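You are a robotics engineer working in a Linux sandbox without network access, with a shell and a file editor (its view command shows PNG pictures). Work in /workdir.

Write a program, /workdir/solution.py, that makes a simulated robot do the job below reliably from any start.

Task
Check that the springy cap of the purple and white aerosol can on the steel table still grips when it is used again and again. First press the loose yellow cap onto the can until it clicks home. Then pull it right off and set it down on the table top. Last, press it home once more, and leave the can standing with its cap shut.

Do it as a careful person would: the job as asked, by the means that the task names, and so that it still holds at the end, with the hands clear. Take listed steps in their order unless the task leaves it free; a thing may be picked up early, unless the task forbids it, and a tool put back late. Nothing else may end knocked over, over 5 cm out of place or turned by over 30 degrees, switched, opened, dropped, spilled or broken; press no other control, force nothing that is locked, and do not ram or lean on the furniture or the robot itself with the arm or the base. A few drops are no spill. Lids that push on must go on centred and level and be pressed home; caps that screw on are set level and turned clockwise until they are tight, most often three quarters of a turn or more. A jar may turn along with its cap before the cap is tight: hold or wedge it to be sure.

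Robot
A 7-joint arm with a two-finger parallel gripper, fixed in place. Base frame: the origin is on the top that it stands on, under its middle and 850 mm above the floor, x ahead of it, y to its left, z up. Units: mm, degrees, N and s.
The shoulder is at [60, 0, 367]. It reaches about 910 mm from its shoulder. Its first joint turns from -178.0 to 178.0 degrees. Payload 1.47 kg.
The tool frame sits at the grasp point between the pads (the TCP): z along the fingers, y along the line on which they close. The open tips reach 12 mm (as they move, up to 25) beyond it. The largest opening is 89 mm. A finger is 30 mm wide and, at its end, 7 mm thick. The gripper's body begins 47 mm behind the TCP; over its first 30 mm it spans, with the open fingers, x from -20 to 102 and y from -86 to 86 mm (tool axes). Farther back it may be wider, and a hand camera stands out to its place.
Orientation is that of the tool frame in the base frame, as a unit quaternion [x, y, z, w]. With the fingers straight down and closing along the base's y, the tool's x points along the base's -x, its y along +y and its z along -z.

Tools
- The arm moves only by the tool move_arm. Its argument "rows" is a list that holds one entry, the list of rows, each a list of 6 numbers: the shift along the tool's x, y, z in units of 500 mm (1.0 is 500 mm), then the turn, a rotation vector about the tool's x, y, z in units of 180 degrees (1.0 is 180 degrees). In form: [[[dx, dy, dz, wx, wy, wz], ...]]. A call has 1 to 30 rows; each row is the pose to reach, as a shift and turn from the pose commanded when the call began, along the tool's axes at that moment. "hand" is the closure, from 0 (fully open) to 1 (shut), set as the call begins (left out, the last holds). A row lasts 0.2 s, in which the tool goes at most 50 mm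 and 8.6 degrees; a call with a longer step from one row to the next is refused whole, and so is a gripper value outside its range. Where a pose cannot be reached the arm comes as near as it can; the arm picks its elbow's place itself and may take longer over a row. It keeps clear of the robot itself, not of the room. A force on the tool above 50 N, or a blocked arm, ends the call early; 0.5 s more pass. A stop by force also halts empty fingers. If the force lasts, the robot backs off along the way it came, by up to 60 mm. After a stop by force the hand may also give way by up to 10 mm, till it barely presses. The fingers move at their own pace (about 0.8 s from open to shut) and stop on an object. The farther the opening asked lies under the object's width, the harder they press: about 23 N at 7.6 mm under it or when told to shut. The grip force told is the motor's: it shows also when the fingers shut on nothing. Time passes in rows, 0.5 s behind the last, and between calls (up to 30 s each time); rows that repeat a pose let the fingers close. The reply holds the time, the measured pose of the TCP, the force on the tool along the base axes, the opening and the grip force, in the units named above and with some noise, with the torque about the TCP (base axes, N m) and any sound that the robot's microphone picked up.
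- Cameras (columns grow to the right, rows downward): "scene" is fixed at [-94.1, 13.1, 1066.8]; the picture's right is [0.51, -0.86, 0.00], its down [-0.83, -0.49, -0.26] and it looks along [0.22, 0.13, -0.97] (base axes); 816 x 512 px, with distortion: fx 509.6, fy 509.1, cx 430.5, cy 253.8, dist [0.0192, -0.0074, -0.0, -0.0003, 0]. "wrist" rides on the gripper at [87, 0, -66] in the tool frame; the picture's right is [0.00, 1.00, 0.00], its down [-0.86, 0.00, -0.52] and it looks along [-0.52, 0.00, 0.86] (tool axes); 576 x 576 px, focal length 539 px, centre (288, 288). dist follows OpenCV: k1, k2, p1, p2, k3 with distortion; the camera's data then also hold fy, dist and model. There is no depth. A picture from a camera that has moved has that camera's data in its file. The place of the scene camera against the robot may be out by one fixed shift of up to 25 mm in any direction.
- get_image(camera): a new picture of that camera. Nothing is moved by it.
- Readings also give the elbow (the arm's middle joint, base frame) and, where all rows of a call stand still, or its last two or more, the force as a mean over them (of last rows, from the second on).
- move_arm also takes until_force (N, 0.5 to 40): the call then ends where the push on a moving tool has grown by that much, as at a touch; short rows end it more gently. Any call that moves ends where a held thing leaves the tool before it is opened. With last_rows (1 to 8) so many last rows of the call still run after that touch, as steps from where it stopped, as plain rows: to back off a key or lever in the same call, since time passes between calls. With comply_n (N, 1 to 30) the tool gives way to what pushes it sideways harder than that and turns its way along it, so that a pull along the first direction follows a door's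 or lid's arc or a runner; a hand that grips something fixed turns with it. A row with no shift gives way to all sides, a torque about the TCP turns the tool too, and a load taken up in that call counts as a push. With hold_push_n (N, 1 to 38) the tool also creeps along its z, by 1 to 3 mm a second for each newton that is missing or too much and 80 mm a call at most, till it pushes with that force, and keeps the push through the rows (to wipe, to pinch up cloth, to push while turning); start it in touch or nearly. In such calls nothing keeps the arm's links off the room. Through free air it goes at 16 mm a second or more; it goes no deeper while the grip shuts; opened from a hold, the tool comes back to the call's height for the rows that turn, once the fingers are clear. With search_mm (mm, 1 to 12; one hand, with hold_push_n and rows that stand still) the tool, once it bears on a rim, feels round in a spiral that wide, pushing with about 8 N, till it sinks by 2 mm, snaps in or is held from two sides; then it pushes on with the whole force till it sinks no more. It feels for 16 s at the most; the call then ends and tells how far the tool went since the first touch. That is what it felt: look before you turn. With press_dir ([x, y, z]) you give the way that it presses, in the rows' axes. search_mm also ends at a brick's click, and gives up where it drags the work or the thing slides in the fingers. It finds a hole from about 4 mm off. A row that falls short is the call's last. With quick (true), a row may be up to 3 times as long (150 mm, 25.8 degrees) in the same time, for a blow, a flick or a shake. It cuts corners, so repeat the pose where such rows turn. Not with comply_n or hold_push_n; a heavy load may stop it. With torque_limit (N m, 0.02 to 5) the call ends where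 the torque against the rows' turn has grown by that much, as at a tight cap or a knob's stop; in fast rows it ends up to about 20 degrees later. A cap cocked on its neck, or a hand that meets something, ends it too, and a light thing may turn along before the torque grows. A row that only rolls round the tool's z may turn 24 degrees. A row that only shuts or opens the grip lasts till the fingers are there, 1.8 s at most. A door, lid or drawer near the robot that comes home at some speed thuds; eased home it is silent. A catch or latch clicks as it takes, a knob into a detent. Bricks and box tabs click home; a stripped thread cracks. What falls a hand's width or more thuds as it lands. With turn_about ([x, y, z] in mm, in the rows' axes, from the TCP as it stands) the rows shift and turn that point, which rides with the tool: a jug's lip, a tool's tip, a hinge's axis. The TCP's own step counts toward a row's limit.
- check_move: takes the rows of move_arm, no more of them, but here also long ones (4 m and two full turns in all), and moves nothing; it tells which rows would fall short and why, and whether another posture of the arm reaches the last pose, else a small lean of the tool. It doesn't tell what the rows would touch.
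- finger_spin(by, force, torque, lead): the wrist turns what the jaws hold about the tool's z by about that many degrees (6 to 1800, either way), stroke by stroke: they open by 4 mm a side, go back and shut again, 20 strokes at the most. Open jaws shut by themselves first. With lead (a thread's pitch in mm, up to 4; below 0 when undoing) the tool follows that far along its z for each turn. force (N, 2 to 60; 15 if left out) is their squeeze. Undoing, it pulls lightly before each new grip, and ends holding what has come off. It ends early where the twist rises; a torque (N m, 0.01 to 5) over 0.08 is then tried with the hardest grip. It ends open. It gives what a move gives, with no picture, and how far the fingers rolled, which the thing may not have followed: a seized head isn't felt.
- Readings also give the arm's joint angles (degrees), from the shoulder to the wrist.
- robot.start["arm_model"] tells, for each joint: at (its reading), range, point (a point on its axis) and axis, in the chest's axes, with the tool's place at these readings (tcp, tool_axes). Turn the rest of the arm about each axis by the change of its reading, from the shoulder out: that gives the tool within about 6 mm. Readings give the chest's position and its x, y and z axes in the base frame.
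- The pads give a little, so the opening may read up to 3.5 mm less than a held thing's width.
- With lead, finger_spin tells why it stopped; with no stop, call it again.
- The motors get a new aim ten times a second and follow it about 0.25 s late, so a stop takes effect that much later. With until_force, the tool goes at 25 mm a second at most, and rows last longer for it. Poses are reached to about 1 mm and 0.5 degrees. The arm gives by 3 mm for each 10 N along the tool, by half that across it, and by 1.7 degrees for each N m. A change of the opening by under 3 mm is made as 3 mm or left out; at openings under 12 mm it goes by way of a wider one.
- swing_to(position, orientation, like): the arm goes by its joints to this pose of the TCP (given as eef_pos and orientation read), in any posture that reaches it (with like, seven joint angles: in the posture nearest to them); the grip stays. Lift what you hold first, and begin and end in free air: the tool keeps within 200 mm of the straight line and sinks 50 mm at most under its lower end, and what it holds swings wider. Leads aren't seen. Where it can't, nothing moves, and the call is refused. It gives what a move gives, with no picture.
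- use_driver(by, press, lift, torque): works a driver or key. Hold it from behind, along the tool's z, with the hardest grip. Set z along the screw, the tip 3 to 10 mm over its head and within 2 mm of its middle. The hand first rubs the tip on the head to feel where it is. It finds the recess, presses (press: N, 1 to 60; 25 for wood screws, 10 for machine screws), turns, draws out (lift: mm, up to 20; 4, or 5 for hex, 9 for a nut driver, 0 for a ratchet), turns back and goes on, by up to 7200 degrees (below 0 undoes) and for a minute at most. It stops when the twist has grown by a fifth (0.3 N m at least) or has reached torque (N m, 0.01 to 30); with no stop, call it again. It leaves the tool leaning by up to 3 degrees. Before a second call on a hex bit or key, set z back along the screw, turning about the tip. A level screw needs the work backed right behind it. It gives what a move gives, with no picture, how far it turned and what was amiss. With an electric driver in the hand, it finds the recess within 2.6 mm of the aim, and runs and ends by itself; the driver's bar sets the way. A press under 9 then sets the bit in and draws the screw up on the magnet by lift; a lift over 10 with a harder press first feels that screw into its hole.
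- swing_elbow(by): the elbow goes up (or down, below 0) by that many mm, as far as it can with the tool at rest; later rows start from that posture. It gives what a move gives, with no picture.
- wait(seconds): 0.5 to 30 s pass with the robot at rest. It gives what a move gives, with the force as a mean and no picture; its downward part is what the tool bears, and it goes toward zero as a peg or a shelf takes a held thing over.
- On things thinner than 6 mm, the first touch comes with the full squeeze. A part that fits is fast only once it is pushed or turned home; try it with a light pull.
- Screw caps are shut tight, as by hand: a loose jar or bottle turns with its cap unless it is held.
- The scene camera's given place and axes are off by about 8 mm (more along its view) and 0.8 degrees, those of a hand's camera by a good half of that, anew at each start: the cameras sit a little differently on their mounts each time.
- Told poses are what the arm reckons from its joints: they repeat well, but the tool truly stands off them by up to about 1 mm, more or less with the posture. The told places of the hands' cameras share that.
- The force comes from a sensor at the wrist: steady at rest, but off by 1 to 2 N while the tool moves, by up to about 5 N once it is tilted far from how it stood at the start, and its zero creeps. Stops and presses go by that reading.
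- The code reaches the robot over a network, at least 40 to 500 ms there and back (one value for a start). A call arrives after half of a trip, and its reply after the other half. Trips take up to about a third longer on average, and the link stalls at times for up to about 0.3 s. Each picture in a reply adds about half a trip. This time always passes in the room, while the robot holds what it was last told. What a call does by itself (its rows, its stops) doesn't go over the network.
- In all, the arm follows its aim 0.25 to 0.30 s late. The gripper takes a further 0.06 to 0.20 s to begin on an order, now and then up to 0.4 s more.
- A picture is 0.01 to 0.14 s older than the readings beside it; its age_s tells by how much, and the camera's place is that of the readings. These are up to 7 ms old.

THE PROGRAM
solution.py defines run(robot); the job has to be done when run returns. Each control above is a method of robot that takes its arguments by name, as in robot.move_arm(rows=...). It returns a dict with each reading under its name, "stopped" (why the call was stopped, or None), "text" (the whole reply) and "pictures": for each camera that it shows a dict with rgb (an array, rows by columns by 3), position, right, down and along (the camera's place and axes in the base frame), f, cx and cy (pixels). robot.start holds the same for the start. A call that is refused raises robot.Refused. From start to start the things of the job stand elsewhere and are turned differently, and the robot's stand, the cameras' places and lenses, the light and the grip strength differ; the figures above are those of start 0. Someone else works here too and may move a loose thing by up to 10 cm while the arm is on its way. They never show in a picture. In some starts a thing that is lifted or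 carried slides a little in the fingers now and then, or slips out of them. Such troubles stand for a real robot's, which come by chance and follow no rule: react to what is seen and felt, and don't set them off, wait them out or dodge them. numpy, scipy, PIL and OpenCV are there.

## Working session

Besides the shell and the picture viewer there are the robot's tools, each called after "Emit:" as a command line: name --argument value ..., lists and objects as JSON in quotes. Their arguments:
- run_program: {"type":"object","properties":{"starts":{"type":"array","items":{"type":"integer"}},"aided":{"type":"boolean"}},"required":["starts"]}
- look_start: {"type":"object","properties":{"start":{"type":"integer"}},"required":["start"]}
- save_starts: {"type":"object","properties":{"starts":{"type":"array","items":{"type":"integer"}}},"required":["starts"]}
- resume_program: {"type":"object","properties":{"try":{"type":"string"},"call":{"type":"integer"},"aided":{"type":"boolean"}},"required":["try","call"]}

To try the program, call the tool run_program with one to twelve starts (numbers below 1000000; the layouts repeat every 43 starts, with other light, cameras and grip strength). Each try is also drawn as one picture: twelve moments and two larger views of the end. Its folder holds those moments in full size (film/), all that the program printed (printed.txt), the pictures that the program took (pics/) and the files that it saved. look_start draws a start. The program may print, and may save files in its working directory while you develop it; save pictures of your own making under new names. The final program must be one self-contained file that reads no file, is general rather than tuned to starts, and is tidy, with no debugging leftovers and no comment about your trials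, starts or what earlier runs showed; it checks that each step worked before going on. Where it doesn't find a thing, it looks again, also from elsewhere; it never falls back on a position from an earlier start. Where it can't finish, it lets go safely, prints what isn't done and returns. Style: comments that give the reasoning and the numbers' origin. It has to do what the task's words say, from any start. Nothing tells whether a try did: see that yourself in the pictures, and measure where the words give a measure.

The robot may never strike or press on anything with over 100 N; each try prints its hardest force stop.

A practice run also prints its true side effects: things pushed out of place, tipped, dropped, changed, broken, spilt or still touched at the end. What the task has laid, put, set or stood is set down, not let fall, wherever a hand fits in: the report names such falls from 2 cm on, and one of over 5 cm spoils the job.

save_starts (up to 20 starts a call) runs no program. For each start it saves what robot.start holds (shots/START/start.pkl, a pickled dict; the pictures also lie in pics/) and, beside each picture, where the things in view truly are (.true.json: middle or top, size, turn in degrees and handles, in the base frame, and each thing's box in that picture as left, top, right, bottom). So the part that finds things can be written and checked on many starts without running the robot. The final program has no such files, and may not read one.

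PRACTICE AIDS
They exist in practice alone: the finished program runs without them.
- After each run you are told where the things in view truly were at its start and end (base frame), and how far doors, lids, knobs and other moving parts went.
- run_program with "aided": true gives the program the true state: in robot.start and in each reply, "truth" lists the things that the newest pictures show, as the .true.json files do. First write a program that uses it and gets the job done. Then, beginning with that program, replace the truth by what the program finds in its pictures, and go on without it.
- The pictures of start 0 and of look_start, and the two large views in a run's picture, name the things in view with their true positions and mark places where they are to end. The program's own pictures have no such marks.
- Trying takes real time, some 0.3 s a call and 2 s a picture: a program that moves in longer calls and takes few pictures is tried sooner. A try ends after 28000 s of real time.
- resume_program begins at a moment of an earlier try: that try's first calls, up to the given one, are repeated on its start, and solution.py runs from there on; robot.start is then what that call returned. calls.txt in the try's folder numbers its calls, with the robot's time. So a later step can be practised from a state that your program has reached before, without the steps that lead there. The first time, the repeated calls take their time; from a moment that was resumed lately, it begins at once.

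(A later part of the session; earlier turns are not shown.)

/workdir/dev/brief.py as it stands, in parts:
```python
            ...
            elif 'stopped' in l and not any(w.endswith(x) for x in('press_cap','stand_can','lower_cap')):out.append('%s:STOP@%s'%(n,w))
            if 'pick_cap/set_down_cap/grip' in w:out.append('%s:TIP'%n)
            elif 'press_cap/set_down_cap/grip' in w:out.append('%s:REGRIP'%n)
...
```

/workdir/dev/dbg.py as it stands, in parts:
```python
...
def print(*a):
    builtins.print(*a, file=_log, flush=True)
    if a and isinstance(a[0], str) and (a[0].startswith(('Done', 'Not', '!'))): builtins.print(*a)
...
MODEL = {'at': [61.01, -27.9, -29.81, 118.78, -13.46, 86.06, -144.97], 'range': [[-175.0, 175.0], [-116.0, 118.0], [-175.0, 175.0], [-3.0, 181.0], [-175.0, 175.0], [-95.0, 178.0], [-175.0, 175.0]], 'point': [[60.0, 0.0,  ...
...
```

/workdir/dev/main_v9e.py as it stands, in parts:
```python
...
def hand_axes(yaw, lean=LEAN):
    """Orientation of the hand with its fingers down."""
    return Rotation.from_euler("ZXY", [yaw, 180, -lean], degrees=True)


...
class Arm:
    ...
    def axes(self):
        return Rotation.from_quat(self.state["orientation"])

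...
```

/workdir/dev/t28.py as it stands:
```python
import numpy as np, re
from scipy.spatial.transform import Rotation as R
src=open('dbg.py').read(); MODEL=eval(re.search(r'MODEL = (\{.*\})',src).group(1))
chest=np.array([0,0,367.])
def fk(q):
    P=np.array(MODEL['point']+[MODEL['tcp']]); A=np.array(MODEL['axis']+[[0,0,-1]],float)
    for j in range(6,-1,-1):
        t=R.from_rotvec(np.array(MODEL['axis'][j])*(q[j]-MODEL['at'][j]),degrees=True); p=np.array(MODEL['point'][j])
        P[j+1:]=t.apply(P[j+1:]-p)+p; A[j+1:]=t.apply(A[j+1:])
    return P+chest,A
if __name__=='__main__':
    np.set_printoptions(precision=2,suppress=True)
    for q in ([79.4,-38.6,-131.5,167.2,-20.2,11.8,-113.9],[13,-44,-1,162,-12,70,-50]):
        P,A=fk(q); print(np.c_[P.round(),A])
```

```bash
cd /workdir; python3 dev/brief.py 102; grep -v "^     can\|     seated" runs/102_start103/log.txt | sed 's/put_cap_on_table\///; s/pick_cap\///' | cut -c1-190 | grep -n "thud\|left the" 
```

```text
102_start100 t 188 pics 16 1:F 5:F 24:PRESS+ 51:pop@rub3 79:PRESS+ Done
102_start101 t 215 pics 14 1:F ^ ^ 25:PRESS+ 32:CHE 33:CHE 34:CHE 35:CHE 36:CHE 37:CHE 38:CHE 39:CHE 40:CHE 41:CHE 42:CHE 43:CHE 44:CHE 45:CHE 46:CHE 47:CHE 48:CHE 49:CHE 50:CHE 74:pop@rub4 102:PRESS+ Done
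102_start102 t 171 pics 18 1:F 5:F 26:PRESS+ 50:pop@rub3 80:PRESS+ Done
102_start103 t 306 pics 24 1:F 5:F 24:PRESS+ 71:pop@rub4 94:F 112:TIP 113:SHORT@press_cap/pick_cap/set_down_cap 113:STOP@press_cap/pick_cap/set_down_cap 115:F 137:PRESS+ Done
102_start104 t 209 pics 18 1:F 5:F ^ ^ 30:PRESS+ 68:pop@rub4 98:PRESS+ Done
102_start105 t 236 pics 18 1:F 2:SHORT@survey/find/draw_in 5:F 26:PRESS+ 59:pop@rub3 89:PRESS+ Done
102_start111 t 205 pics 21 1:F 5:F 8:F 27:PRESS+ 56:pop@rub1 86:PRESS+ Done
102_start118 t 208 pics 15 1:F ^ ^ 25:PRESS+ 52:pop@rub3 82:PRESS+ Done
102_start120 t 187 pics 19 1:F 5:F 9:REF 10:REF ^ ^ 30:PRESS+ 51:pop@rub0 57:thud@go_over[272, -126, 279] 57:LOST@put_cap_on_table/set_down_cap/lower_cap/go_over 95:PRESS+ Done
102_start127 t 180 pics 18 1:F 5:F 9:CHE 28:PRESS+ 53:pop@rub2 85:PRESS+ Done
102_start130 t 192 pics 16 1:F 5:F ^ ^ 28:PRESS+ 48:pop@rub2 76:PRESS+ Done
102_start99 t 193 pics 19 1:F 5:F ^ ^ 30:PRESS+ 55:pop@rub2 87:PRESS+ Done
```

Emit:
run_program --starts '[106,107,108,109,110,112,113,114,115,116,117,119]'

```text
start 106: the program ran to its end; ended at 217 s after 119 calls; force stops 0; side effects: none; picture: runs/103_start106/film.png
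truly, at the start (base frame, mm): aerosol can middle [419.0, 217.0, 115.0], turned 119.0 degrees; lever of the door to the golf den middle [531.0, -42.0, 92.0], turned to -0.0 degrees (shut 0.0, open 40.0)
truly, at the end (base frame, mm): aerosol can middle [415.0, 216.0, 115.0], turned 121.0 degrees; lid middle [415.0, 216.0, 230.0], turned 78.0 degrees; white hand towel middle [240.0, 393.0, 272.0], its own corners [[176.0, 456.0, 73.0], [313.0, 332.0, 75.0], [317.0, 331.0, 107.0], [183.0, 464.0, 107.0]], 5% lying open; nail brush middle [247.0, 318.0, 15.0], turned -45.0 degrees; lever of the door to the golf den middle [531.0, -42.0, 92.0], turned to -0.0 degrees (shut 0.0, open 40.0)
truly, parts that move: lever of the door to the golf den turns from 0 (shut) to 40 (open) degrees: -0 at the start, -0 to -0 on the way, -0 at the end
Done: the cap clicked home, came off, was set down and clicked home again.

start 107: the program ran to its end; ended at 157 s after 94 calls; force stops 0; side effects: none; picture: runs/103_start107/film.png
truly, at the start (base frame, mm): aerosol can middle [66.0, -222.0, 115.0], turned -57.0 degrees; steel side table top [83.0, -158.0, 0.0], turned -135.0 degrees; white hand towel middle [322.0, -311.0, 272.0], its own corners [[386.0, -247.0, 73.0], [261.0, -383.0, 75.0], [260.0, -387.0, 106.0], [393.0, -253.0, 107.0]], 5% lying open
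truly, at the end (base frame, mm): aerosol can middle [68.0, -226.0, 115.0], turned -55.0 degrees; steel side table top [83.0, -158.0, 0.0], turned -135.0 degrees; lid middle [68.0, -226.0, 230.0], turned -120.0 degrees; white hand towel middle [322.0, -311.0, 272.0], its own corners [[386.0, -247.0, 73.0], [261.0, -383.0, 75.0], [260.0, -387.0, 106.0], [393.0, -253.0, 107.0]], 5% lying open; nail brush middle [247.0, -318.0, 15.0], turned -135.0 degrees
truly, parts that move: lever of the door to the golf den turns from 0 (shut) to 40 (open) degrees: -0 at the start, -0 to -0 on the way, -0 at the end
Done: the cap clicked home, came off, was set down and clicked home again.

start 108: the program ran to its end; ended at 162 s after 100 calls; force stops 0; side effects: none; picture: runs/103_start108/film.png
truly, at the start (base frame, mm): aerosol can middle [277.0, -102.0, 115.0], turned -126.0 degrees; white hand towel middle [398.0, 107.0, 272.0], its own corners [[397.0, 198.0, 73.0], [406.0, 13.0, 75.0], [408.0, 10.0, 107.0], [407.0, 198.0, 107.0]], 5% lying open; lid middle [230.0, 100.0, 30.0], turned -90.0 degrees; paper roll of the paper towel holder middle [370.0, 135.0, 826.0], turned to 0.0 degrees (shut 0.0, open 360.0); nail brush middle [350.0, 50.0, 15.0], turned -90.0 degrees
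truly, at the end (base frame, mm): aerosol can middle [278.0, -102.0, 115.0], turned -134.0 degrees; lid middle [278.0, -102.0, 230.0], turned 85.0 degrees; white hand towel middle [398.0, 108.0, 272.0], its own corners [[396.0, 199.0, 73.0], [406.0, 14.0, 75.0], [408.0, 11.0, 106.0], [406.0, 199.0, 107.0]], 5% lying open; nail brush middle [350.0, 50.0, 15.0], turned -90.0 degrees; lever of the door to the golf den middle [295.0, -405.0, 92.0], turned to -0.0 degrees (shut 0.0, open 40.0)
truly, parts that move: paper roll of the paper towel holder turns from 0 (shut) to 360 (open) degrees: 0 at the start, 0 to 0 on the way, 0 at the end; lever of the door to the golf den turns from 0 (shut) to 40 (open) degrees: -0 at the start, -0 to -0 on the way, -0 at the end
Done: the cap clicked home, came off, was set down and clicked home again.

start 109: the program ran to its end; ended at 193 s after 126 calls; force stops 0; side effects: none; picture: runs/103_start109/film.png
truly, at the start (base frame, mm): aerosol can middle [28.0, -225.0, 115.0], turned -126.0 degrees; steel side table top [83.0, -158.0, 0.0], turned -135.0 degrees; white hand towel middle [322.0, -311.0, 272.0], its own corners [[386.0, -247.0, 73.0], [261.0, -383.0, 75.0], [260.0, -387.0, 106.0], [393.0, -253.0, 107.0]], 5% lying open; lid middle [198.0, -198.0, 30.0], turned -135.0 degrees; nail brush middle [247.0, -318.0, 15.0], turned -135.0 degrees; lever of the door to the golf den middle [-113.0, -602.0, 92.0], turned to -0.0 degrees (shut 0.0, open 40.0)
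truly, at the end (base frame, mm): aerosol can middle [28.0, -228.0, 115.0], turned -125.0 degrees; lid middle [28.0, -228.0, 230.0], turned -100.0 degrees; white hand towel middle [322.0, -311.0, 272.0], its own corners [[386.0, -247.0, 73.0], [261.0, -383.0, 75.0], [260.0, -387.0, 106.0], [393.0, -253.0, 107.0]], 5% lying open
truly, parts that move: lever of the door to the golf den turns from 0 (shut) to 40 (open) degrees: -0 at the start, -0 to -0 on the way, -0 at the end
Done: the cap clicked home, came off, was set down and clicked home again.

start 110: the program ran to its end; ended at 208 s after 106 calls; force stops 0; side effects: none; picture: runs/103_start110/film.png
truly, at the start (base frame, mm): aerosol can middle [52.0, -185.0, 115.0], turned -105.0 degrees; white hand towel middle [322.0, -311.0, 272.0], its own corners [[385.0, -247.0, 73.0], [261.0, -384.0, 75.0], [260.0, -387.0, 107.0], [393.0, -254.0, 107.0]], 5% lying open; lid middle [198.0, -198.0, 30.0], turned -135.0 degrees; nail brush middle [247.0, -318.0, 15.0], turned -135.0 degrees
truly, at the end (base frame, mm): aerosol can middle [46.0, -178.0, 115.0], turned -103.0 degrees; steel side table top [83.0, -158.0, 0.0], turned -135.0 degrees; lid middle [46.0, -178.0, 230.0], turned -138.0 degrees; white hand towel middle [322.0, -311.0, 272.0], its own corners [[385.0, -247.0, 73.0], [261.0, -384.0, 75.0], [260.0, -387.0, 107.0], [393.0, -254.0, 107.0]], 5% lying open; nail brush middle [247.0, -318.0, 15.0], turned -135.0 degrees
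Done: the cap clicked home, came off, was set down and clicked home again.

start 112: the program ran to its end; ended at 244 s after 140 calls; force stops 0; side effects: none; picture: runs/103_start112/film.png
truly, at the start (base frame, mm): aerosol can middle [348.0, 204.0, 115.0], turned -36.0 degrees; steel side table top [122.0, 118.0, 0.0], turned -45.0 degrees; white hand towel middle [276.0, 357.0, 272.0], its own corners [[211.0, 421.0, 73.0], [348.0, 296.0, 75.0], [352.0, 295.0, 107.0], [218.0, 428.0, 107.0]], 5% lying open; lid middle [163.0, 233.0, 30.0], turned -45.0 degrees; nail brush middle [283.0, 283.0, 15.0], turned -45.0 degrees
truly, at the end (base frame, mm): aerosol can middle [355.0, 210.0, 115.0], turned -40.0 degrees; lid middle [355.0, 210.0, 230.0], turned 116.0 degrees; white hand towel middle [276.0, 357.0, 272.0], its own corners [[211.0, 421.0, 73.0], [348.0, 296.0, 75.0], [352.0, 295.0, 107.0], [218.0, 428.0, 107.0]], 5% lying open; nail brush middle [283.0, 283.0, 15.0], turned -45.0 degrees
Done: the cap clicked home, came off, was set down and clicked home again.

start 113: the program ran to its end; ended at 236 s after 136 calls; force stops 0; side effects: none; picture: runs/103_start113/film.png
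truly, at the start (base frame, mm): aerosol can middle [393.0, 232.0, 115.0], turned 107.0 degrees; white hand towel middle [275.0, 358.0, 272.0], its own corners [[209.0, 422.0, 73.0], [347.0, 298.0, 74.0], [351.0, 297.0, 106.0], [216.0, 429.0, 108.0]], 5% lying open; cold lever of the sink tap middle [-123.0, 664.0, 138.0], turned to 0.0 degrees (shut 0.0, open 80.0); paper roll of the paper towel holder middle [236.0, 358.0, 826.0], turned to 0.0 degrees (shut 0.0, open 360.0)
truly, at the end (base frame, mm): aerosol can middle [394.0, 233.0, 115.0], turned 110.0 degrees; lid middle [394.0, 233.0, 230.0], turned 140.0 degrees; white hand towel middle [275.0, 358.0, 272.0], its own corners [[210.0, 421.0, 73.0], [348.0, 298.0, 75.0], [351.0, 297.0, 106.0], [217.0, 429.0, 108.0]], 5% lying open; nail brush middle [283.0, 283.0, 15.0], turned -45.0 degrees
truly, parts that move: cold lever of the sink tap turns from 0 (shut) to 80 (open) degrees: 0 at the start, 0 to 0 on the way, 0 at the end; paper roll of the paper towel holder turns from 0 (shut) to 360 (open) degrees: 0 at the start, 0 to 0 on the way, 0 at the end
Done: the cap clicked home, came off, was set down and clicked home again.

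start 114: the program ran to its end; ended at 198 s after 119 calls; force stops 0; side effects: none; picture: runs/103_start114/film.png
truly, at the start (base frame, mm): aerosol can middle [286.0, 162.0, 115.0], turned -105.0 degrees; white hand towel middle [205.0, 428.0, 272.0], its own corners [[140.0, 492.0, 73.0], [277.0, 367.0, 75.0], [281.0, 366.0, 107.0], [147.0, 499.0, 107.0]], 5% lying open; lever of the door to the golf den middle [496.0, -7.0, 92.0], turned to -0.0 degrees (shut 0.0, open 40.0); nail brush middle [212.0, 354.0, 15.0], turned -45.0 degrees; lid middle [92.0, 304.0, 30.0], turned -45.0 degrees
truly, at the end (base frame, mm): aerosol can middle [285.0, 161.0, 115.0], turned -103.0 degrees; lid middle [285.0, 161.0, 230.0], turned 73.0 degrees; white hand towel middle [205.0, 428.0, 272.0], its own corners [[140.0, 492.0, 73.0], [277.0, 367.0, 75.0], [281.0, 366.0, 107.0], [147.0, 499.0, 107.0]], 5% lying open; lever of the door to the golf den middle [496.0, -7.0, 92.0], turned to -0.0 degrees (shut 0.0, open 40.0); nail brush middle [212.0, 354.0, 15.0], turned -45.0 degrees
truly, parts that move: lever of the door to the golf den turns from 0 (shut) to 40 (open) degrees: -0 at the start, -0 to -0 on the way, -0 at the end
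Done: the cap clicked home, came off, was set down and clicked home again.

start 115: the program ran to its end; ended at 163 s after 105 calls; force stops 0; side effects: none; picture: runs/103_start115/film.png
truly, at the start (base frame, mm): aerosol can middle [155.0, -191.0, 115.0], turned 35.0 degrees; steel side table top [170.0, -53.0, 0.0], turned -90.0 degrees; white hand towel middle [448.0, 7.0, 272.0], its own corners [[447.0, 98.0, 73.0], [456.0, -87.0, 75.0], [458.0, -90.0, 107.0], [457.0, 98.0, 107.0]], 5% lying open; lid middle [280.0, 0.0, 30.0], turned -90.0 degrees; nail brush middle [400.0, -50.0, 15.0], turned -90.0 degrees
truly, at the end (base frame, mm): aerosol can middle [152.0, -189.0, 115.0], turned 34.0 degrees; steel side table top [170.0, -53.0, 0.0], turned -90.0 degrees; lid middle [152.0, -189.0, 230.0], turned 141.0 degrees; white hand towel middle [448.0, 7.0, 272.0], its own corners [[447.0, 98.0, 73.0], [456.0, -87.0, 75.0], [458.0, -90.0, 107.0], [457.0, 98.0, 107.0]], 5% lying open; nail brush middle [400.0, -50.0, 15.0], turned -90.0 degrees
truly, parts that move: lever of the door to the golf den turns from 0 (shut) to 40 (open) degrees: -0 at the start, -0 to -0 on the way, -0 at the end
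Done: the cap clicked home, came off, was set down and clicked home again.

start 116: the program ran to its end; ended at 621 s after 323 calls; force stops 0; side effects: none; picture: runs/103_start116/film.png
truly, at the start (base frame, mm): aerosol can middle [338.0, -132.0, 115.0], turned -146.0 degrees; white hand towel middle [398.0, 109.0, 272.0], its own corners [[396.0, 201.0, 73.0], [406.0, 15.0, 74.0], [408.0, 12.0, 106.0], [407.0, 201.0, 108.0]], 5% lying open; paper roll of the paper towel holder middle [370.0, 135.0, 826.0], turned to 0.0 degrees (shut 0.0, open 360.0)
truly, at the end (base frame, mm): aerosol can middle [337.0, -130.0, 115.0], turned -147.0 degrees; lid middle [337.0, -130.0, 230.0], turned 177.0 degrees; white hand towel middle [398.0, 104.0, 273.0], its own corners [[395.0, 207.0, 72.0], [405.0, 20.0, 68.0], [417.0, -15.0, 125.0], [401.0, 174.0, 105.0]], 5% lying open; nail brush middle [350.0, 50.0, 15.0], turned -90.0 degrees; lever of the door to the golf den middle [295.0, -405.0, 92.0], turned to -0.0 degrees (shut 0.0, open 40.0)
truly, parts that move: paper roll of the paper towel holder turns from 0 (shut) to 360 (open) degrees: 0 at the start, 0 to 0 on the way, 0 at the end; lever of the door to the golf den turns from 0 (shut) to 40 (open) degrees: -0 at the start, -0 to -0 on the way, -0 at the end; cold lever of the sink tap turns from 0 (shut) to 80 (open) degrees: 0 at the start, 0 to 0 on the way, 0 at the end
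Done: the cap clicked home, came off, was set down and clicked home again.

start 117: the program ran to its end; ended at 257 s after 152 calls; force stops 0; side effects: none; picture: runs/103_start117/film.png
truly, at the start (base frame, mm): aerosol can middle [266.0, 249.0, 115.0], turned 111.0 degrees; steel side table top [52.0, 189.0, 0.0], turned -45.0 degrees; white hand towel middle [205.0, 428.0, 272.0], its own corners [[140.0, 492.0, 73.0], [277.0, 367.0, 75.0], [281.0, 366.0, 106.0], [147.0, 499.0, 107.0]], 5% lying open; lid middle [92.0, 304.0, 30.0], turned -45.0 degrees
truly, at the end (base frame, mm): aerosol can middle [261.0, 248.0, 115.0], turned 114.0 degrees; lid middle [261.0, 248.0, 230.0], turned 65.0 degrees; white hand towel middle [205.0, 428.0, 272.0], its own corners [[140.0, 492.0, 73.0], [277.0, 367.0, 75.0], [281.0, 366.0, 106.0], [147.0, 499.0, 107.0]], 5% lying open; nail brush middle [212.0, 354.0, 15.0], turned -45.0 degrees; lever of the door to the golf den middle [496.0, -7.0, 92.0], turned to -0.0 degrees (shut 0.0, open 40.0)
truly, parts that move: lever of the door to the golf den turns from 0 (shut) to 40 (open) degrees: -0 at the start, -0 to -0 on the way, -0 at the end
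Done: the cap clicked home, came off, was set down and clicked home again.

start 119: the program ran to its end; ended at 209 s after 121 calls; force stops 0; side effects: none; picture: runs/103_start119/film.png
truly, at the start (base frame, mm): aerosol can middle [341.0, 194.0, 115.0], turned 100.0 degrees; lever of the door to the golf den middle [531.0, -42.0, 92.0], turned to -0.0 degrees (shut 0.0, open 40.0); white hand towel middle [240.0, 393.0, 272.0], its own corners [[176.0, 456.0, 73.0], [313.0, 332.0, 75.0], [317.0, 331.0, 107.0], [183.0, 464.0, 107.0]], 5% lying open
truly, at the end (base frame, mm): aerosol can middle [338.0, 188.0, 115.0], turned 98.0 degrees; lid middle [338.0, 188.0, 230.0], turned 89.0 degrees; white hand towel middle [240.0, 393.0, 272.0], its own corners [[176.0, 456.0, 73.0], [313.0, 332.0, 75.0], [317.0, 331.0, 107.0], [183.0, 464.0, 107.0]], 5% lying open; nail brush middle [247.0, 318.0, 15.0], turned -45.0 degrees; lever of the door to the golf den middle [531.0, -42.0, 92.0], turned to -0.0 degrees (shut 0.0, open 40.0)
truly, parts that move: lever of the door to the golf den turns from 0 (shut) to 40 (open) degrees: -0 at the start, -0 to -0 on the way, -0 at the end
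Done: the cap clicked home, came off, was set down and clicked home again.
```

```bash
cd /workdir; python3 dev/brief.py 103 | grep "116\|LEANT\|STOP\|TIP\|LOST"; grep -v "^     can\|     seated" runs/102_start103/log.txt | sed 's/put_cap_on_table\///; s/pick_cap\///' | cut -c1-260 | sed -n '/^76 /,/^122 /p'
```

```text
103_start116 t 621 pics 48 1:F 5:F 28:PRESS+ 75:pop@rub3 80:thud@grip[215, 91, 320] 87:F 105:LOST@put_cap_on_table/pick_cap/set_down_cap/lower_cap 107:TIP 110:F 129:TIP 143:TIP 146:F 165:TIP 176:CHE 183:TIP 196:LOST@put_cap_on_table/set_down_cap/lower_cap/carry_low 201:F 218:SHORT@put_cap_on_table/pick_cap/set_down_cap/lower_cap 224:TIP 238:LEANT@put_cap_on_table/pick_cap/set_down_cap/lower_cap 240:TIP 241:SHORT@put_cap_on_table/pick_cap/set_down_cap 243:F 244:LEANT@put_cap_on_table/pick_cap/set_down_cap/find/draw_in 244:STOP@put_cap_on_table/pick_cap/set_down_cap/find/draw_in 245:LEANT@put_cap_on_table/pick_cap/set_down_cap/find/swing_to 281:PRESS+ Done
```

View /workdir/runs/103_start116/film.png

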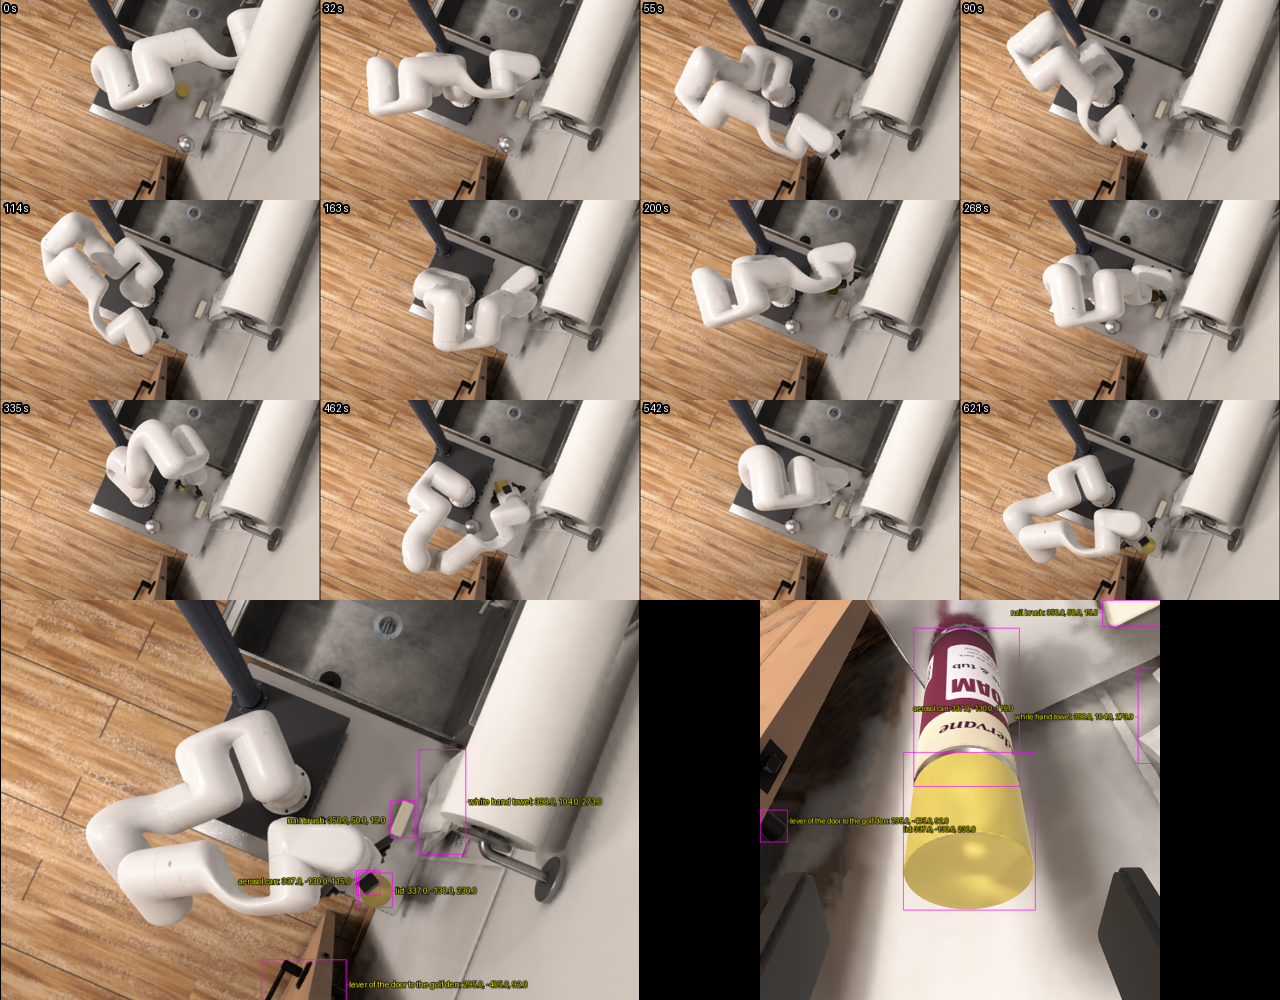

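```bash
cd /workdir; show(){ grep -v "^     can\|     seated" $1/log.txt | sed 's/put_cap_on_table\///; s/pick_cap\///; s/set_down_cap/sdc/' | awk -v a=$2 -v b=$3 '/^[0-9]/{n=$1} n>=a && n<=b' | cut -c1-${4:-230}; }; show runs/103_start116 196 262 250
```

```text
196 t385 sdc/lower_cap/carry_low [228.3  98.1  77. ] F [ 1.   1.  -0.2] w 54.7 g 0.1  stopped in row 17: the held thing left the tool; the commanded p 
197 t387 sdc/lower_cap/carry_low/grip [228.4  98.   76.8] F [ 0.8  0.8 -0.1] w 50.7 g 0.0   
198 t389 sdc/grip [228.4  98.   76.8] F [ 0.9  0.8 -0.1] w 88.7 g 0.0   
199 t390 sdc [228.8  98.2 140.1] F [ 0.7  0.4 -0.8] w 88.7 g 0.1   
200 sdc/note PIC wrist []
201 sdc/find PIC scene []
202 t393 sdc/find/draw_in [228.   98.  319.3] F [ 0.3  0.5 -0.5] w 88.7 g 0.1   
203 t395 sdc/find/swing_to [143.3 198.1 319.5] F [ 0.  -0.8 -0.6] w 88.7 g 0.1 [ 79 -54   1 159 -11  77 -75]  
204 sdc/find/note PIC wrist []
     cap [312.7 191.5  57.4] [-0.  -0.1] sup [0.3 1.  1.  0.9]
205 t399 grasp_cap/go_over/swing_to [259.1 150.5 319.5] F [-0.2  0.3 -0.5] w 88.7 g 0.0 [  68  -65  -25  163  -28   70 -155]  
207 t401 grasp_cap/go_over [313.2 191.6 271.3] F [ 0.   0.  -0.5] w 88.7 g 0.0 [  72  -43  -35  160  -33   49 -155]  
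208 t407 grasp_cap [314.  192.4 139.1] F [-0.1  0.3 -1. ] w 88.7 g 0.1   
209 grasp_cap/note PIC wrist []
     cap [315.3 195.6  55.4] [ 0.3 -0.2] sup [0.2 0.8 1.  1. ]
210 t411 grasp_cap/take_cap [315.1 195.4  94.7] F [ 0.2  0.1 -1.1] w 88.7 g 0.0   
211 t414 grasp_cap/take_cap [315.5 195.8  51.6] F [-0.1 -0.1 -0.7] w 88.7 g 0.0   
212 t416 grasp_cap/take_cap/grip [315.4 195.8  52. ] F [-0.1 -0.2  0.6] w 60.8 g 4.9   
213 t418 grasp_cap/take_cap [314.9 194.4  95.7] F [-0.3  0.5 -0.9] w 60.8 g 4.8   
215 t424 sdc/lower_cap/carry_low [272.3 169.2  95.4] F [-0.1 -0.6 -0.8] w 60.8 g 5.1   
216 t429 sdc/lower_cap/carry_low [245.1 151.4  95.1] F [ 1.   1.3 -0.7] w 60.8 g 4.3   
217 t431 sdc/lower_cap/carry_low [242.3 150.4  96.1] F [ 0.8  1.  -0.7] w 60.4 g 4.4   
218 t433 sdc/lower_cap [242.4 150.1  91.4] F [-0.6 -0.8 -0.1] w 60.8 g 4.6   ["out of reach, approached as far as the arm can: row 5 (row 5: the arm would meet the robot's body; short by 1."]
220 t437 sdc/lower_cap/carry_low [241.7  98.1  91.1] F [ 0.2 -0.9 -0.1] w 60.8 g 4.0   
221 t439 sdc/lower_cap [241.5  98.4  88.4] F [-0.7 -1.   0.8] w 60.8 g 4.1   
222 t441 sdc/lower_cap [242.2  98.1  60.3] F [-0.4 -1.7  0.2] w 60.4 g 4.4  stopped in row 8: the force on the tool changed by as much as wa 
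223 t444 sdc [229.4 116.9  48.2] F [-0.2 -1.2  1.9] w 60.8 g 4.5   
224 t446 sdc/grip [230.3 116.5  48. ] F [ 2.  -2.2  0. ] w 88.0 g 0.0   
225 t449 sdc [230.3 117.4 140.3] F [ 0.4  1.2 -0.8] w 88.3 g 0.1   
226 sdc/note PIC wrist []
     cap [202.  138.8  28.5] [ 32.2 -47.4] sup [0. 1. 1. 1.]
228 t452 grasp_cap/go_over [250.5  82.8 269.5] F [ 0.5  0.9 -0.7] w 88.3 g 0.1 [ 75 -80 -53 161 -40  89 105]  
229 t458 grasp_cap [251.   82.5 140.1] F [ 1.   1.1 -0.7] w 88.3 g 0.1   
230 grasp_cap/note PIC wrist []
     cap [201.3 137.9  29. ] [ 32.3 -47.3] sup [0. 1. 1. 1.]
231 t462 grasp_cap/take_cap [234.6  99.2  94.8] F [ 0.7  1.8 -1. ] w 88.3 g 0.1   
232 t466 grasp_cap/take_cap [214.7 118.4  39.2] F [ 1.4  2.4 -1.1] w 88.3 g 0.2   
233 t468 grasp_cap/take_cap/grip [214.7 118.3  39.6] F [ 1.4  2.1 -0.1] w 61.2 g 6.5   
234 t469 grasp_cap/take_cap [214.6 118.7  83.9] F [ 1.2  2.  -1.2] w 61.2 g 6.4   
236 t472 sdc/lower_cap/carry_low [242.9 149.8  83.9] F [ 1.2  2.5 -1.1] w 61.2 g 6.2   
237 t475 sdc/lower_cap [242.  150.1  88.1] F [-0.8 -2.2  0.4] w 61.2 g 5.9   
238 t479 sdc/lower_cap [241.1 150.5  29. ] F [-0.6 -2.   0.3] w 60.8 g 5.3  stopped in row 14: the force on the tool changed by as much as w ['the forearm leant on something, up to 58 N']
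239 t481 sdc [224.9 164.6  29. ] F [-0.5 -1.5 -0.1] w 60.8 g 4.9   
240 t483 sdc/grip [225.1 164.7  28.8] F [ 0.3 -1.1  0.3] w 88.7 g 0.1   
241 t484 sdc [225.  163.9  32.5] F [ 1.5 -1.6 -0.9] w 88.3 g 0.1   ["out of reach, approached as far as the arm can: row 1 (row 1: the arm would meet the robot's body; short by 11"]
242 sdc/note PIC wrist []
243 sdc/find PIC scene []
244 t488 sdc/find/draw_in [210.9 156.5 193. ] F [-0.7 -1.8  0.2] w 88.7 g 0.1  stopped in row 7: the arm was blocked (forearm on something outs ['the forearm leant on something, up to 162 N']
245 t493 sdc/find/swing_to [ 52.  215.1 320.3] F [ 0.  -0.6 -0.6] w 88.7 g 0.2 [103 -54   1 159 -11  77 -75]  ['the forearm leant on something, up to 104 N']
246 sdc/find/note PIC wrist []
     cap [228.3 164.9  -4.7] [0.  0.2] sup [0.4 0.9 1.  0.5]
247 t498 grasp_cap/go_over/swing_to [204.8 141.6 320.1] F [ 0.8  0.8 -0.5] w 88.7 g 0.0 [ 31 -52   1 158  11  81  55]  
249 t499 grasp_cap/go_over [228.3 165.3 270.7] F [ 1.1  1.6 -0.7] w 88.7 g 0.0 [ 32 -41   4 160  13  68  54]  
250 t505 grasp_cap [229.  165.3 139.4] F [ 0.8  0.8 -0.4] w 88.7 g 0.1   
251 grasp_cap/note PIC wrist []
     cap [222.2 167.5  -4.8] [-0.2 -0.6] sup [0.1 1.  0.9 1. ]
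252 t509 grasp_cap/take_cap [222.2 167.9  95. ] F [ 0.9  1.1 -0.8] w 88.7 g 0.0   
253 t513 grasp_cap/take_cap [222.3 166.9  33. ] F [ 0.9  0.7 -1. ] w 88.7 g 0.1   
254 t515 grasp_cap/take_cap/grip [222.4 166.9  33.2] F [ 0.9  0.7 -0.3] w 60.8 g 5.3   
255 t516 grasp_cap/take_cap [221.4 167.1  77.8] F [ 0.7  0.8 -1. ] w 60.8 g 5.1   
257 t521 sdc/lower_cap/carry_low [228.4  98.2  77.5] F [ 0.8  0.8 -0.5] w 60.8 g 4.8   
258 sdc/lower_cap PIC wrist []
     held [230.3  97.7  42.2] [ 0.3 -0.5] sup [1.  0.8 0.  0.9]
259 t522 sdc/lower_cap [226.5  99.4  70.7] F [ 0.9  0.5 -0.9] w 60.8 g 4.5   
260 t525 sdc/lower_cap [226.8  99.5  31.7] F [ 0.9  0.5 -0.2] w 60.8 g 4.7  stopped in row 10: the force on the tool changed by as much as w 
261 t527 sdc/grip [226.6  99.6  32.6] F [ 1.1  0.4 -0.2] w 88.3 g 0.1   
262 t529 sdc [226.3  99.2 140.2] F [0.6 0.7 0.4] w 88.3 g 0.0   
```

```bash
cd /workdir; show(){ grep -v "^     can\|     seated" $1/log.txt | sed 's/put_cap_on_table\///; s/pick_cap\///; s/set_down_cap/sdc/' | awk -v a=$2 -v b=$3 '/^[0-9]/{n=$1} n>=a && n<=b' | cut -c1-${4:-230}; }; show runs/102_start103 78 120 250
```

```text
78 sdc/lower_cap PIC wrist []
     held [127.6 266.5 236.2] [-0.  -0.8] sup [1.  0.8 0.  0.9]
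79 t131 sdc/lower_cap [124.9 264.9  69. ] F [ 0.4 -0.4 -0.3] w 64.7 g 14.1   
80 t134 sdc/lower_cap [126.  266.   33.2] F [ 0.3  0.5 -0.3] w 64.5 g 14.3  stopped in row 9: the force on the tool changed by as much as wa 
81 t136 sdc/grip [126.  266.1  33.3] F [ 0.4  0.3 -0.2] w 88.9 g 0.0   
82 t138 sdc [126.9 266.7 140. ] F [-0.2  0.5 -0.1] w 88.9 g 0.1   
83 sdc/note PIC wrist []
     cap [126.5 266.4  -0.6] [0.2 0.1] sup [0.2 0.6 1.  1. ]
85 t141 press_cap/grasp_cap/go_over [127.  266.6 270.4] F [ 0.3 -0.2  0.4] w 88.9 g 0.0 [ 71 -25   5 149   2  68  -2]  
86 t147 press_cap/grasp_cap [126.8 265.9 140. ] F [ 0.3  0.2 -0.4] w 88.9 g 0.0   
87 press_cap/grasp_cap/note PIC wrist []
     cap [126.4 266.2  -0.7] [0.1 0.2] sup [0.2 0.9 1.  1. ]
88 t151 press_cap/grasp_cap/take_cap [126.7 267.   94.8] F [ 0.1 -0.1  0.1] w 88.9 g 0.0   
89 t154 press_cap/grasp_cap/take_cap [126.3 265.7  32.5] F [ 0.2  0.3 -0.1] w 88.9 g 0.3   
90 t156 press_cap/grasp_cap/take_cap/grip [126.3 265.7  32.8] F [0.1 0.1 0.2] w 60.8 g 4.4   
91 t158 press_cap/grasp_cap/take_cap [126.1 266.3  77.8] F [ 0.1 -0.2 -0.3] w 58.8 g 0.0   
92 t159 press_cap/grasp_cap/take_cap/grip [126.2 266.4  78.1] F [ 0.1 -0.2 -0. ] w 54.9 g 0.1   
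93 t162 press_cap/grasp_cap/take_cap/let_go/grip [126.2 266.4  78. ] F [ 0.1 -0.2 -0.1] w 88.9 g 0.0   
94 press_cap/grasp_cap/find PIC scene []
95 t165 press_cap/grasp_cap/find/draw_in [104.7 173.9 319.8] F [ 0.  -0.3 -0.8] w 88.9 g 0.0   
96 t167 press_cap/grasp_cap/find/swing_to [229.6 132.4 319.8] F [ 0.2 -0.3  0.2] w 88.9 g 0.0 [ 26 -54   0 159  12  77  75]  
97 press_cap/grasp_cap/find/note PIC wrist []
     cap [162.1 344.9  32. ] [  7.4 -56.8] sup [0.4 1.  1.  0.9]
98 t171 press_cap/grasp_cap/go_over/swing_to [118.  173.5 320.3] F [0.2 0.1 0.4] w 88.9 g 0.0 [ 77 -51   0 156  -4  86 -19]  
100 t173 press_cap/grasp_cap/go_over [167.  315.5 270.2] F [-0.1 -0.2  0.1] w 88.9 g 0.0 [ 74 -14   0 140  -5  65 -19]  
101 t179 press_cap/grasp_cap [167.3 315.  140. ] F [ 0.4  0.2 -0.1] w 88.9 g 0.0   
102 press_cap/grasp_cap/note PIC wrist []
     cap [170.1 278.3  31.9] [-6.5 56.9] sup [1.  0.9 0.1 0.9]
103 t183 press_cap/grasp_cap/take_cap [168.1 302.   95.9] F [ 0.1 -0.3 -0.3] w 88.9 g 0.1   
104 t187 press_cap/grasp_cap/take_cap [167.1 302.4  39.1] F [ 0.2  0.4 -0.4] w 88.9 g 0.0   
105 t189 press_cap/grasp_cap/take_cap/grip [166.9 302.8  38.7] F [-0.   0.3  0.7] w 61.1 g 5.8   
106 t190 press_cap/grasp_cap/take_cap [167.3 301.3  84.2] F [-0.1 -0.2 -0.3] w 61.1 g 5.4   
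108 t195 press_cap/sdc/lower_cap/carry_low [189.4 303.3  83.8] F [0.2 0.5 0. ] w 61.1 g 5.2   
109 t198 press_cap/sdc/lower_cap [190.3 303.3  88.1] F [ 0.  -0.3 -0.1] w 61.1 g 5.2   
110 t201 press_cap/sdc/lower_cap [188.6 302.8  41. ] F [ 0.4 -0.1 -0.1] w 61.1 g 5.3  stopped in row 11: the force on the tool changed by as much as w 
111 t203 press_cap/sdc [167.7 297.8  33.6] F [ 0.3 -0.5  1.6] w 61.1 g 5.0   
112 t205 press_cap/sdc/grip [167.5 298.9  33.6] F [-0.1 -0.5  0.2] w 88.9 g 0.2   
113 t206 press_cap/sdc [167.5 298.9  33.6] F [-0.4 -0.6  0.1] w 88.9 g 0.1  stopped in row 1: the arm was blocked (hand on something outside ["out of reach, approached as far as the arm can: row 1 (row 1: the arm would meet the robot's body; short by
114 press_cap/sdc/note PIC wrist []
115 press_cap/sdc/find PIC scene []
116 t211 press_cap/sdc/find/draw_in [125.7 184.5 320.2] F [0.2 0.1 0.1] w 88.9 g 0.0   
117 t214 press_cap/sdc/find/swing_to [246.2 107.5 319.9] F [-0.1 -0.6  0.2] w 88.9 g 0.0 [ 17 -54   0 159  12  78  74]  
118 press_cap/sdc/find/note PIC wrist []
     cap [147.4 298.6  -0.8] [0. 0.] sup [0.1 0.9 0.7 0.1]
119 t218 press_cap/grasp_cap/go_over/swing_to [110.6 172.5 319.6] F [ 0.4  0.2 -0.2] w 88.9 g 0.1 [ 72 -51   2 156   1  87  -2]  
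```

```bash
cd /workdir; cat > solution.py <<'E'
import numpy as np
def run(robot):
    s=robot.start
    print(s['text'])
    robot.get_image(camera='scene')
E
```

```text
(no output)
```

Emit:
resume_program --try "103_start116" --call 244

```text
start 116: the program ran to its end; ended at 488 s after 1 calls; force stops 0; side effects: tile foam can was pushed out of place; white hand towel is still touched; picture: runs/104_start116/film.png
truly, at the start (base frame, mm): aerosol can middle [338.0, -132.0, 115.0], turned -146.0 degrees; white hand towel middle [398.0, 109.0, 272.0], its own corners [[396.0, 201.0, 73.0], [406.0, 15.0, 74.0], [408.0, 12.0, 106.0], [407.0, 201.0, 108.0]], 5% lying open; paper roll of the paper towel holder middle [370.0, 135.0, 826.0], turned to 0.0 degrees (shut 0.0, open 360.0)
truly, at the end (base frame, mm): aerosol can middle [170.0, -119.0, 115.0], turned -30.0 degrees; steel side table top [120.0, 47.0, 0.0], turned -90.0 degrees; lid middle [224.0, 166.0, 30.0], turned -3.0 degrees; white hand towel middle [400.0, 104.0, 274.0], its own corners [[390.0, 201.0, 72.0], [399.0, 13.0, 72.0], [401.0, -14.0, 124.0], [399.0, 174.0, 105.0]], 5% lying open; nail brush middle [350.0, 50.0, 15.0], turned -90.0 degrees
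truly, parts that move: paper roll of the paper towel holder turns from 0 (shut) to 360 (open) degrees: 0 at the start, 0 to 0 on the way, 0 at the end; lever of the door to the golf den turns from 0 (shut) to 40 (open) degrees: -0 at the start, -0 to -0 on the way, -0 at the end; cold lever of the sink tap turns from 0 (shut) to 80 (open) degrees: 0 at the start, 0 to 0 on the way, 0 at the end
time: 487.5
eef_pos: [210.9, 156.6, 193.1]
orientation: [0.904, -0.31, 0.274, 0.11]
force: [-0.7, -1.8, 0.2]
moment: [0.26, -0.09, 0.16]
grip_width: 88.7
grasp_force: 0.0
joint angles: [153.5, -88.1, -71.8, 161.8, -74.2, 128.1, 173.2]
elbow: [344.0, -86.1, 392.9]
joints allow a turn about the tool's z of: [0.0, -350.0]
the forearm leant on something, up to 162 N
chest position: [-0.1, 0.2, 367.0]
chest axes: [[1.0, 0.0, 0.0007], [0.0, 1.0, 0.0], [-0.0007, 0.0, 1.0]]
stops so far: 1
stopped in row 7: the arm was blocked (forearm on something outside); the commanded pose is now the measured one
```

Emit:
resume_program --try "103_start116" --call 238

```text
start 116: the program ran to its end; ended at 479 s after 1 calls; force stops 0; side effects: tile foam can was pushed out of place; tile foam can/cap is still touched; white hand towel is still touched; picture: runs/105_start116/film.png
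truly, at the start (base frame, mm): aerosol can middle [338.0, -132.0, 115.0], turned -146.0 degrees; white hand towel middle [398.0, 109.0, 272.0], its own corners [[396.0, 201.0, 73.0], [406.0, 15.0, 74.0], [408.0, 12.0, 106.0], [407.0, 201.0, 108.0]], 5% lying open; paper roll of the paper towel holder middle [370.0, 135.0, 826.0], turned to 0.0 degrees (shut 0.0, open 360.0)
truly, at the end (base frame, mm): aerosol can middle [170.0, -119.0, 115.0], turned -30.0 degrees; lid middle [248.0, 144.0, 39.0], turned -4.0 degrees; nail brush middle [350.0, 50.0, 15.0], turned -90.0 degrees; white hand towel middle [402.0, 108.0, 273.0], its own corners [[396.0, 222.0, 76.0], [414.0, 40.0, 63.0], [399.0, -17.0, 128.0], [406.0, 169.0, 105.0]], 6% lying open
truly, parts that move: paper roll of the paper towel holder turns from 0 (shut) to 360 (open) degrees: 0 at the start, 0 to 0 on the way, 0 at the end; lever of the door to the golf den turns from 0 (shut) to 40 (open) degrees: -0 at the start, -0 to -0 on the way, -0 at the end; cold lever of the sink tap turns from 0 (shut) to 80 (open) degrees: 0 at the start, 0 to 0 on the way, 0 at the end
time: 478.7
eef_pos: [241.2, 150.3, 28.9]
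orientation: [0.894, -0.332, 0.283, 0.105]
force: [-0.6, -2.0, 0.3]
moment: [0.28, -0.07, 0.15]
grip_width: 60.8
grasp_force: 5.0
joint angles: [155.0, -77.2, -112.6, 159.0, -109.6, 105.0, 175.3]
elbow: [343.0, -79.1, 411.9]
joints allow a turn about the tool's z of: [0.0, -190.0]
the forearm leant on something, up to 58 N
chest position: [0.1, 0.2, 367.0]
chest axes: [[1.0, 0.0, 0.0], [0.0, 1.0, 0.0], [0.0, 0.0, 1.0]]
stopped in row 14: the force on the tool changed by as much as was asked; the commanded pose now lies on the row's line, as far along as the tool got
```

Emit:
resume_program --try "102_start103" --call 113

```text
start 103: the program ran to its end; ended at 206 s after 1 calls; force stops 0; side effects: tile foam can was pushed out of place; tile foam can/cap is still touched; picture: runs/106_start103/film.png
truly, at the start (base frame, mm): aerosol can middle [331.0, 202.0, 115.0], turned 33.0 degrees; white hand towel middle [240.0, 393.0, 272.0], its own corners [[176.0, 456.0, 73.0], [313.0, 332.0, 75.0], [317.0, 331.0, 107.0], [183.0, 464.0, 107.0]], 5% lying open; lid middle [127.0, 269.0, 30.0], turned -45.0 degrees; nail brush middle [247.0, 318.0, 15.0], turned -45.0 degrees
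truly, at the end (base frame, mm): aerosol can middle [174.0, 154.0, 115.0], turned -98.0 degrees; lid middle [171.0, 299.0, 40.0], turned -78.0 degrees; nail brush middle [249.0, 320.0, 15.0], turned -46.0 degrees; white hand towel middle [241.0, 393.0, 272.0], its own corners [[175.0, 455.0, 73.0], [315.0, 331.0, 75.0], [318.0, 333.0, 106.0], [181.0, 463.0, 107.0]], 5% lying open
truly, parts that move: lever of the door to the golf den turns from 0 (shut) to 40 (open) degrees: -0 at the start, -0 to -0 on the way, -0 at the end
time: 206.1
eef_pos: [167.5, 299.0, 33.8]
orientation: [0.948, 0.098, 0.301, -0.03]
force: [-0.4, -0.6, 0.1]
moment: [0.07, -0.05, 0.05]
grip_width: 88.9
grasp_force: 0.0
joint angles: [116.0, 28.3, -30.7, 150.2, -98.5, 20.5, 175.2]
elbow: [6.1, 171.9, 603.9]
out of reach, approached as far as the arm can: row 1 (row 1: the arm would meet the robot's body; short by 12.0 mm and 0.0 degrees)
joints allow a turn about the tool's z of: [0.0, -30.0]
chest position: [-0.0, -0.1, 367.0]
chest axes: [[1.0, 0.0, 0.0], [0.0, 1.0, 0.0], [0.0, 0.0, 1.0]]
stops so far: 1
stopped in row 1: the arm was blocked (hand on something outside); the commanded pose is now the measured one
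```

```bash
cd /workdir; cp dev/main_v8.py solution.py; ls runs | tail -4
```

```text
103_start119
104_start116
105_start116
106_start103
```

```bash
cd /workdir/dev; cat > t30.py <<'E'
import numpy as np, main as m
from t28 import MODEL, chest
from scipy.optimize import least_squares
from scipy.spatial.transform import Rotation as R
def rot(a,deg):
    t=np.radians(deg);K=np.array([[0,-a[2],a[1]],[a[2],0,-a[0]],[-a[1],a[0],0]]);return np.eye(3)+np.sin(t)*K+(1-np.cos(t))*K@K
PT=np.array(MODEL['point']);AX=np.array(MODEL['axis']);AT=np.array(MODEL['at'])
def fk(q):
    p=np.array(MODEL['tcp']);A=np.array(MODEL['tool_axes']).T;e=PT[3].copy()
    for j in range(6,-1,-1):
        T=rot(AX[j],q[j]-AT[j]);p=T@(p-PT[j])+PT[j];A=T@A
        if j<3:e=T@(e-PT[j])+PT[j]
    return p+chest,A,e+chest
def ik(tcp,axes,q0):
    M=axes.as_matrix()
    def f(x):
        q=np.r_[x[:2],0,x[2:]];p,A,_=fk(q);E=M.T@A
        return np.r_[p-tcp,200*(E-np.eye(3)).ravel()]
    s=least_squares(f,np.r_[q0[:2],q0[3:]]);return np.r_[s.x[:2],0,s.x[2:]],np.linalg.norm(s.fun)
def path(r,b,lean,z=35):
    q=np.array([0,-50,0,158,0,80,-b],float)
    for h,l in [(250,12),(170,12),(90,12)]+[(90,l) for l in np.linspace(12,lean,8)]+[(60,lean),(z,lean)]:
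        q,e=ik(np.array([60+r,0,h]),m.hand_axes(b,l),q)
    return q,e
if __name__=='__main__':
    for lean in (12,32,-20,-35):
        print('lean',lean,' (j4,j5,j6,j7)')
        for r in (200,240,280,320):
            print(r,' '.join('%d:(%d,%d,%d,%d)'%(b,*path(r,b,lean)[0][3:]) for b in (0,30,45,60,75,90,120,150,180)))
E
time python3 t30.py
```

```text
lean 12  (j4,j5,j6,j7)
200 0:(169,0,8,0) 30:(167,-44,10,8) 45:(166,-59,10,7) 60:(166,-72,11,5) 75:(165,-85,11,3) 90:(164,-98,12,2) 120:(163,-124,11,-1) 150:(162,-151,10,-2) 180:(181,0,-45,-180)
240 0:(162,0,13,0) 30:(162,-29,13,-2) 45:(161,-43,12,-4) 60:(161,-57,12,-6) 75:(161,-71,12,-8) 90:(160,-85,11,-10) 120:(158,-112,10,-13) 150:(156,-142,7,-13) 180:(176,0,-35,-179)
280 0:(155,0,17,0) 30:(155,-21,16,-9) 45:(155,-32,15,-13) 60:(156,-45,14,-16) 75:(156,-58,13,-19) 90:(155,-72,12,-22) 120:(154,-100,9,-26) 150:(147,123,-7,-255) 180:(170,0,-27,-179)
320 0:(147,0,21,0) 30:(148,-16,20,-12) 45:(148,-26,19,-18) 60:(149,-36,17,-24) 75:(150,-47,15,-28) 90:(150,-60,13,-32) 120:(149,-87,9,-39) 150:(146,-114,4,-44) 180:(164,0,-20,-179)
lean 32  (j4,j5,j6,j7)
200 0:(152,0,37,0) 30:(154,-19,35,-2) 45:(156,-30,34,-3) 60:(158,-43,33,-2) 75:(160,-57,32,0) 90:(162,-73,31,1) 120:(167,-107,33,8) 150:(172,-141,38,10) 180:(175,0,-100,-180)
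240 0:(145,0,41,0) 30:(146,-18,39,-5) 45:(149,-28,38,-6) 60:(151,-40,36,-7) 75:(154,-54,34,-6) 90:(157,-70,32,-4) 120:(162,-105,32,1) 150:(166,-142,35,4) 180:(174,0,-87,-180)
280 0:(136,0,46,0) 30:(139,-17,44,-7) 45:(141,-27,41,-9) 60:(144,-38,39,-11) 75:(148,-51,36,-11) 90:(151,-67,33,-10) 120:(156,-102,31,-5) 150:(169,32,-57,-144) 180:(171,0,-75,-180)
320 0:(128,0,50,0) 30:(130,-16,48,-9) 45:(133,-25,45,-12) 60:(137,-36,42,-15) 75:(141,-48,38,-16) 90:(144,-63,35,-16) 120:(150,-99,30,-11) 150:(154,-139,28,-5) 180:(167,0,-65,-179)
lean -20  (j4,j5,j6,j7)
200 0:(181,0,-69,0) 30:(167,149,21,-182) 45:(166,134,20,-182) 60:(166,118,20,-182) 75:(165,103,20,-182) 90:(165,87,19,-181) 120:(164,56,20,-179) 150:(163,27,20,-179) 180:(163,0,20,-180)
240 0:(177,0,-56,0) 30:(160,145,18,-176) 45:(160,129,18,-174) 60:(160,112,19,-173) 75:(160,95,19,-173) 90:(160,79,20,-172) 120:(158,48,22,-172) 150:(156,22,24,-174) 180:(155,0,25,-180)
280 0:(172,0,-46,0) 30:(154,140,15,-169) 45:(155,122,16,-166) 60:(155,105,18,-165) 75:(155,87,19,-164) 90:(154,71,21,-164) 120:(152,42,24,-165) 150:(116,191,-38,-349) 180:(148,0,29,-180)
320 0:(166,0,-38,0) 30:(148,133,12,-160) 45:(149,114,15,-157) 60:(149,96,17,-155) 75:(149,79,19,-155) 90:(148,64,22,-156) 120:(145,37,27,-160) 150:(141,16,32,-169) 180:(140,0,33,-180)
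lean -35  (j4,j5,j6,j7)
200 0:(173,0,-106,0) 30:(173,138,42,-192) 45:(170,120,38,-192) 60:(167,103,35,-189) 75:(164,86,34,-185) 90:(161,70,34,-182) 120:(156,41,36,-177) 150:(151,18,39,-177) 180:(150,0,40,-179)
240 0:(172,0,-93,0) 30:(167,140,39,-186) 45:(165,121,36,-185) 60:(162,103,35,-182) 75:(159,85,35,-179) 90:(156,68,35,-176) 120:(149,39,39,-173) 150:(144,17,43,-175) 180:(142,0,45,-179)
280 0:(170,0,-82,0) 30:(161,140,36,-181) 45:(159,120,34,-179) 60:(156,101,34,-176) 75:(153,82,35,-173) 90:(150,65,37,-170) 120:(142,37,42,-169) 150:(102,192,-55,-351) 180:(134,0,50,-179)
320 0:(166,0,-71,0) 30:(155,139,32,-176) 45:(153,118,32,-173) 60:(150,98,33,-170) 75:(147,80,35,-167) 90:(143,63,38,-165) 120:(135,35,45,-165) 150:(128,16,52,-171) 180:(125,0,54,-179)
real	0m9.309s
user	0m9.219s
sys	0m0.131s
```

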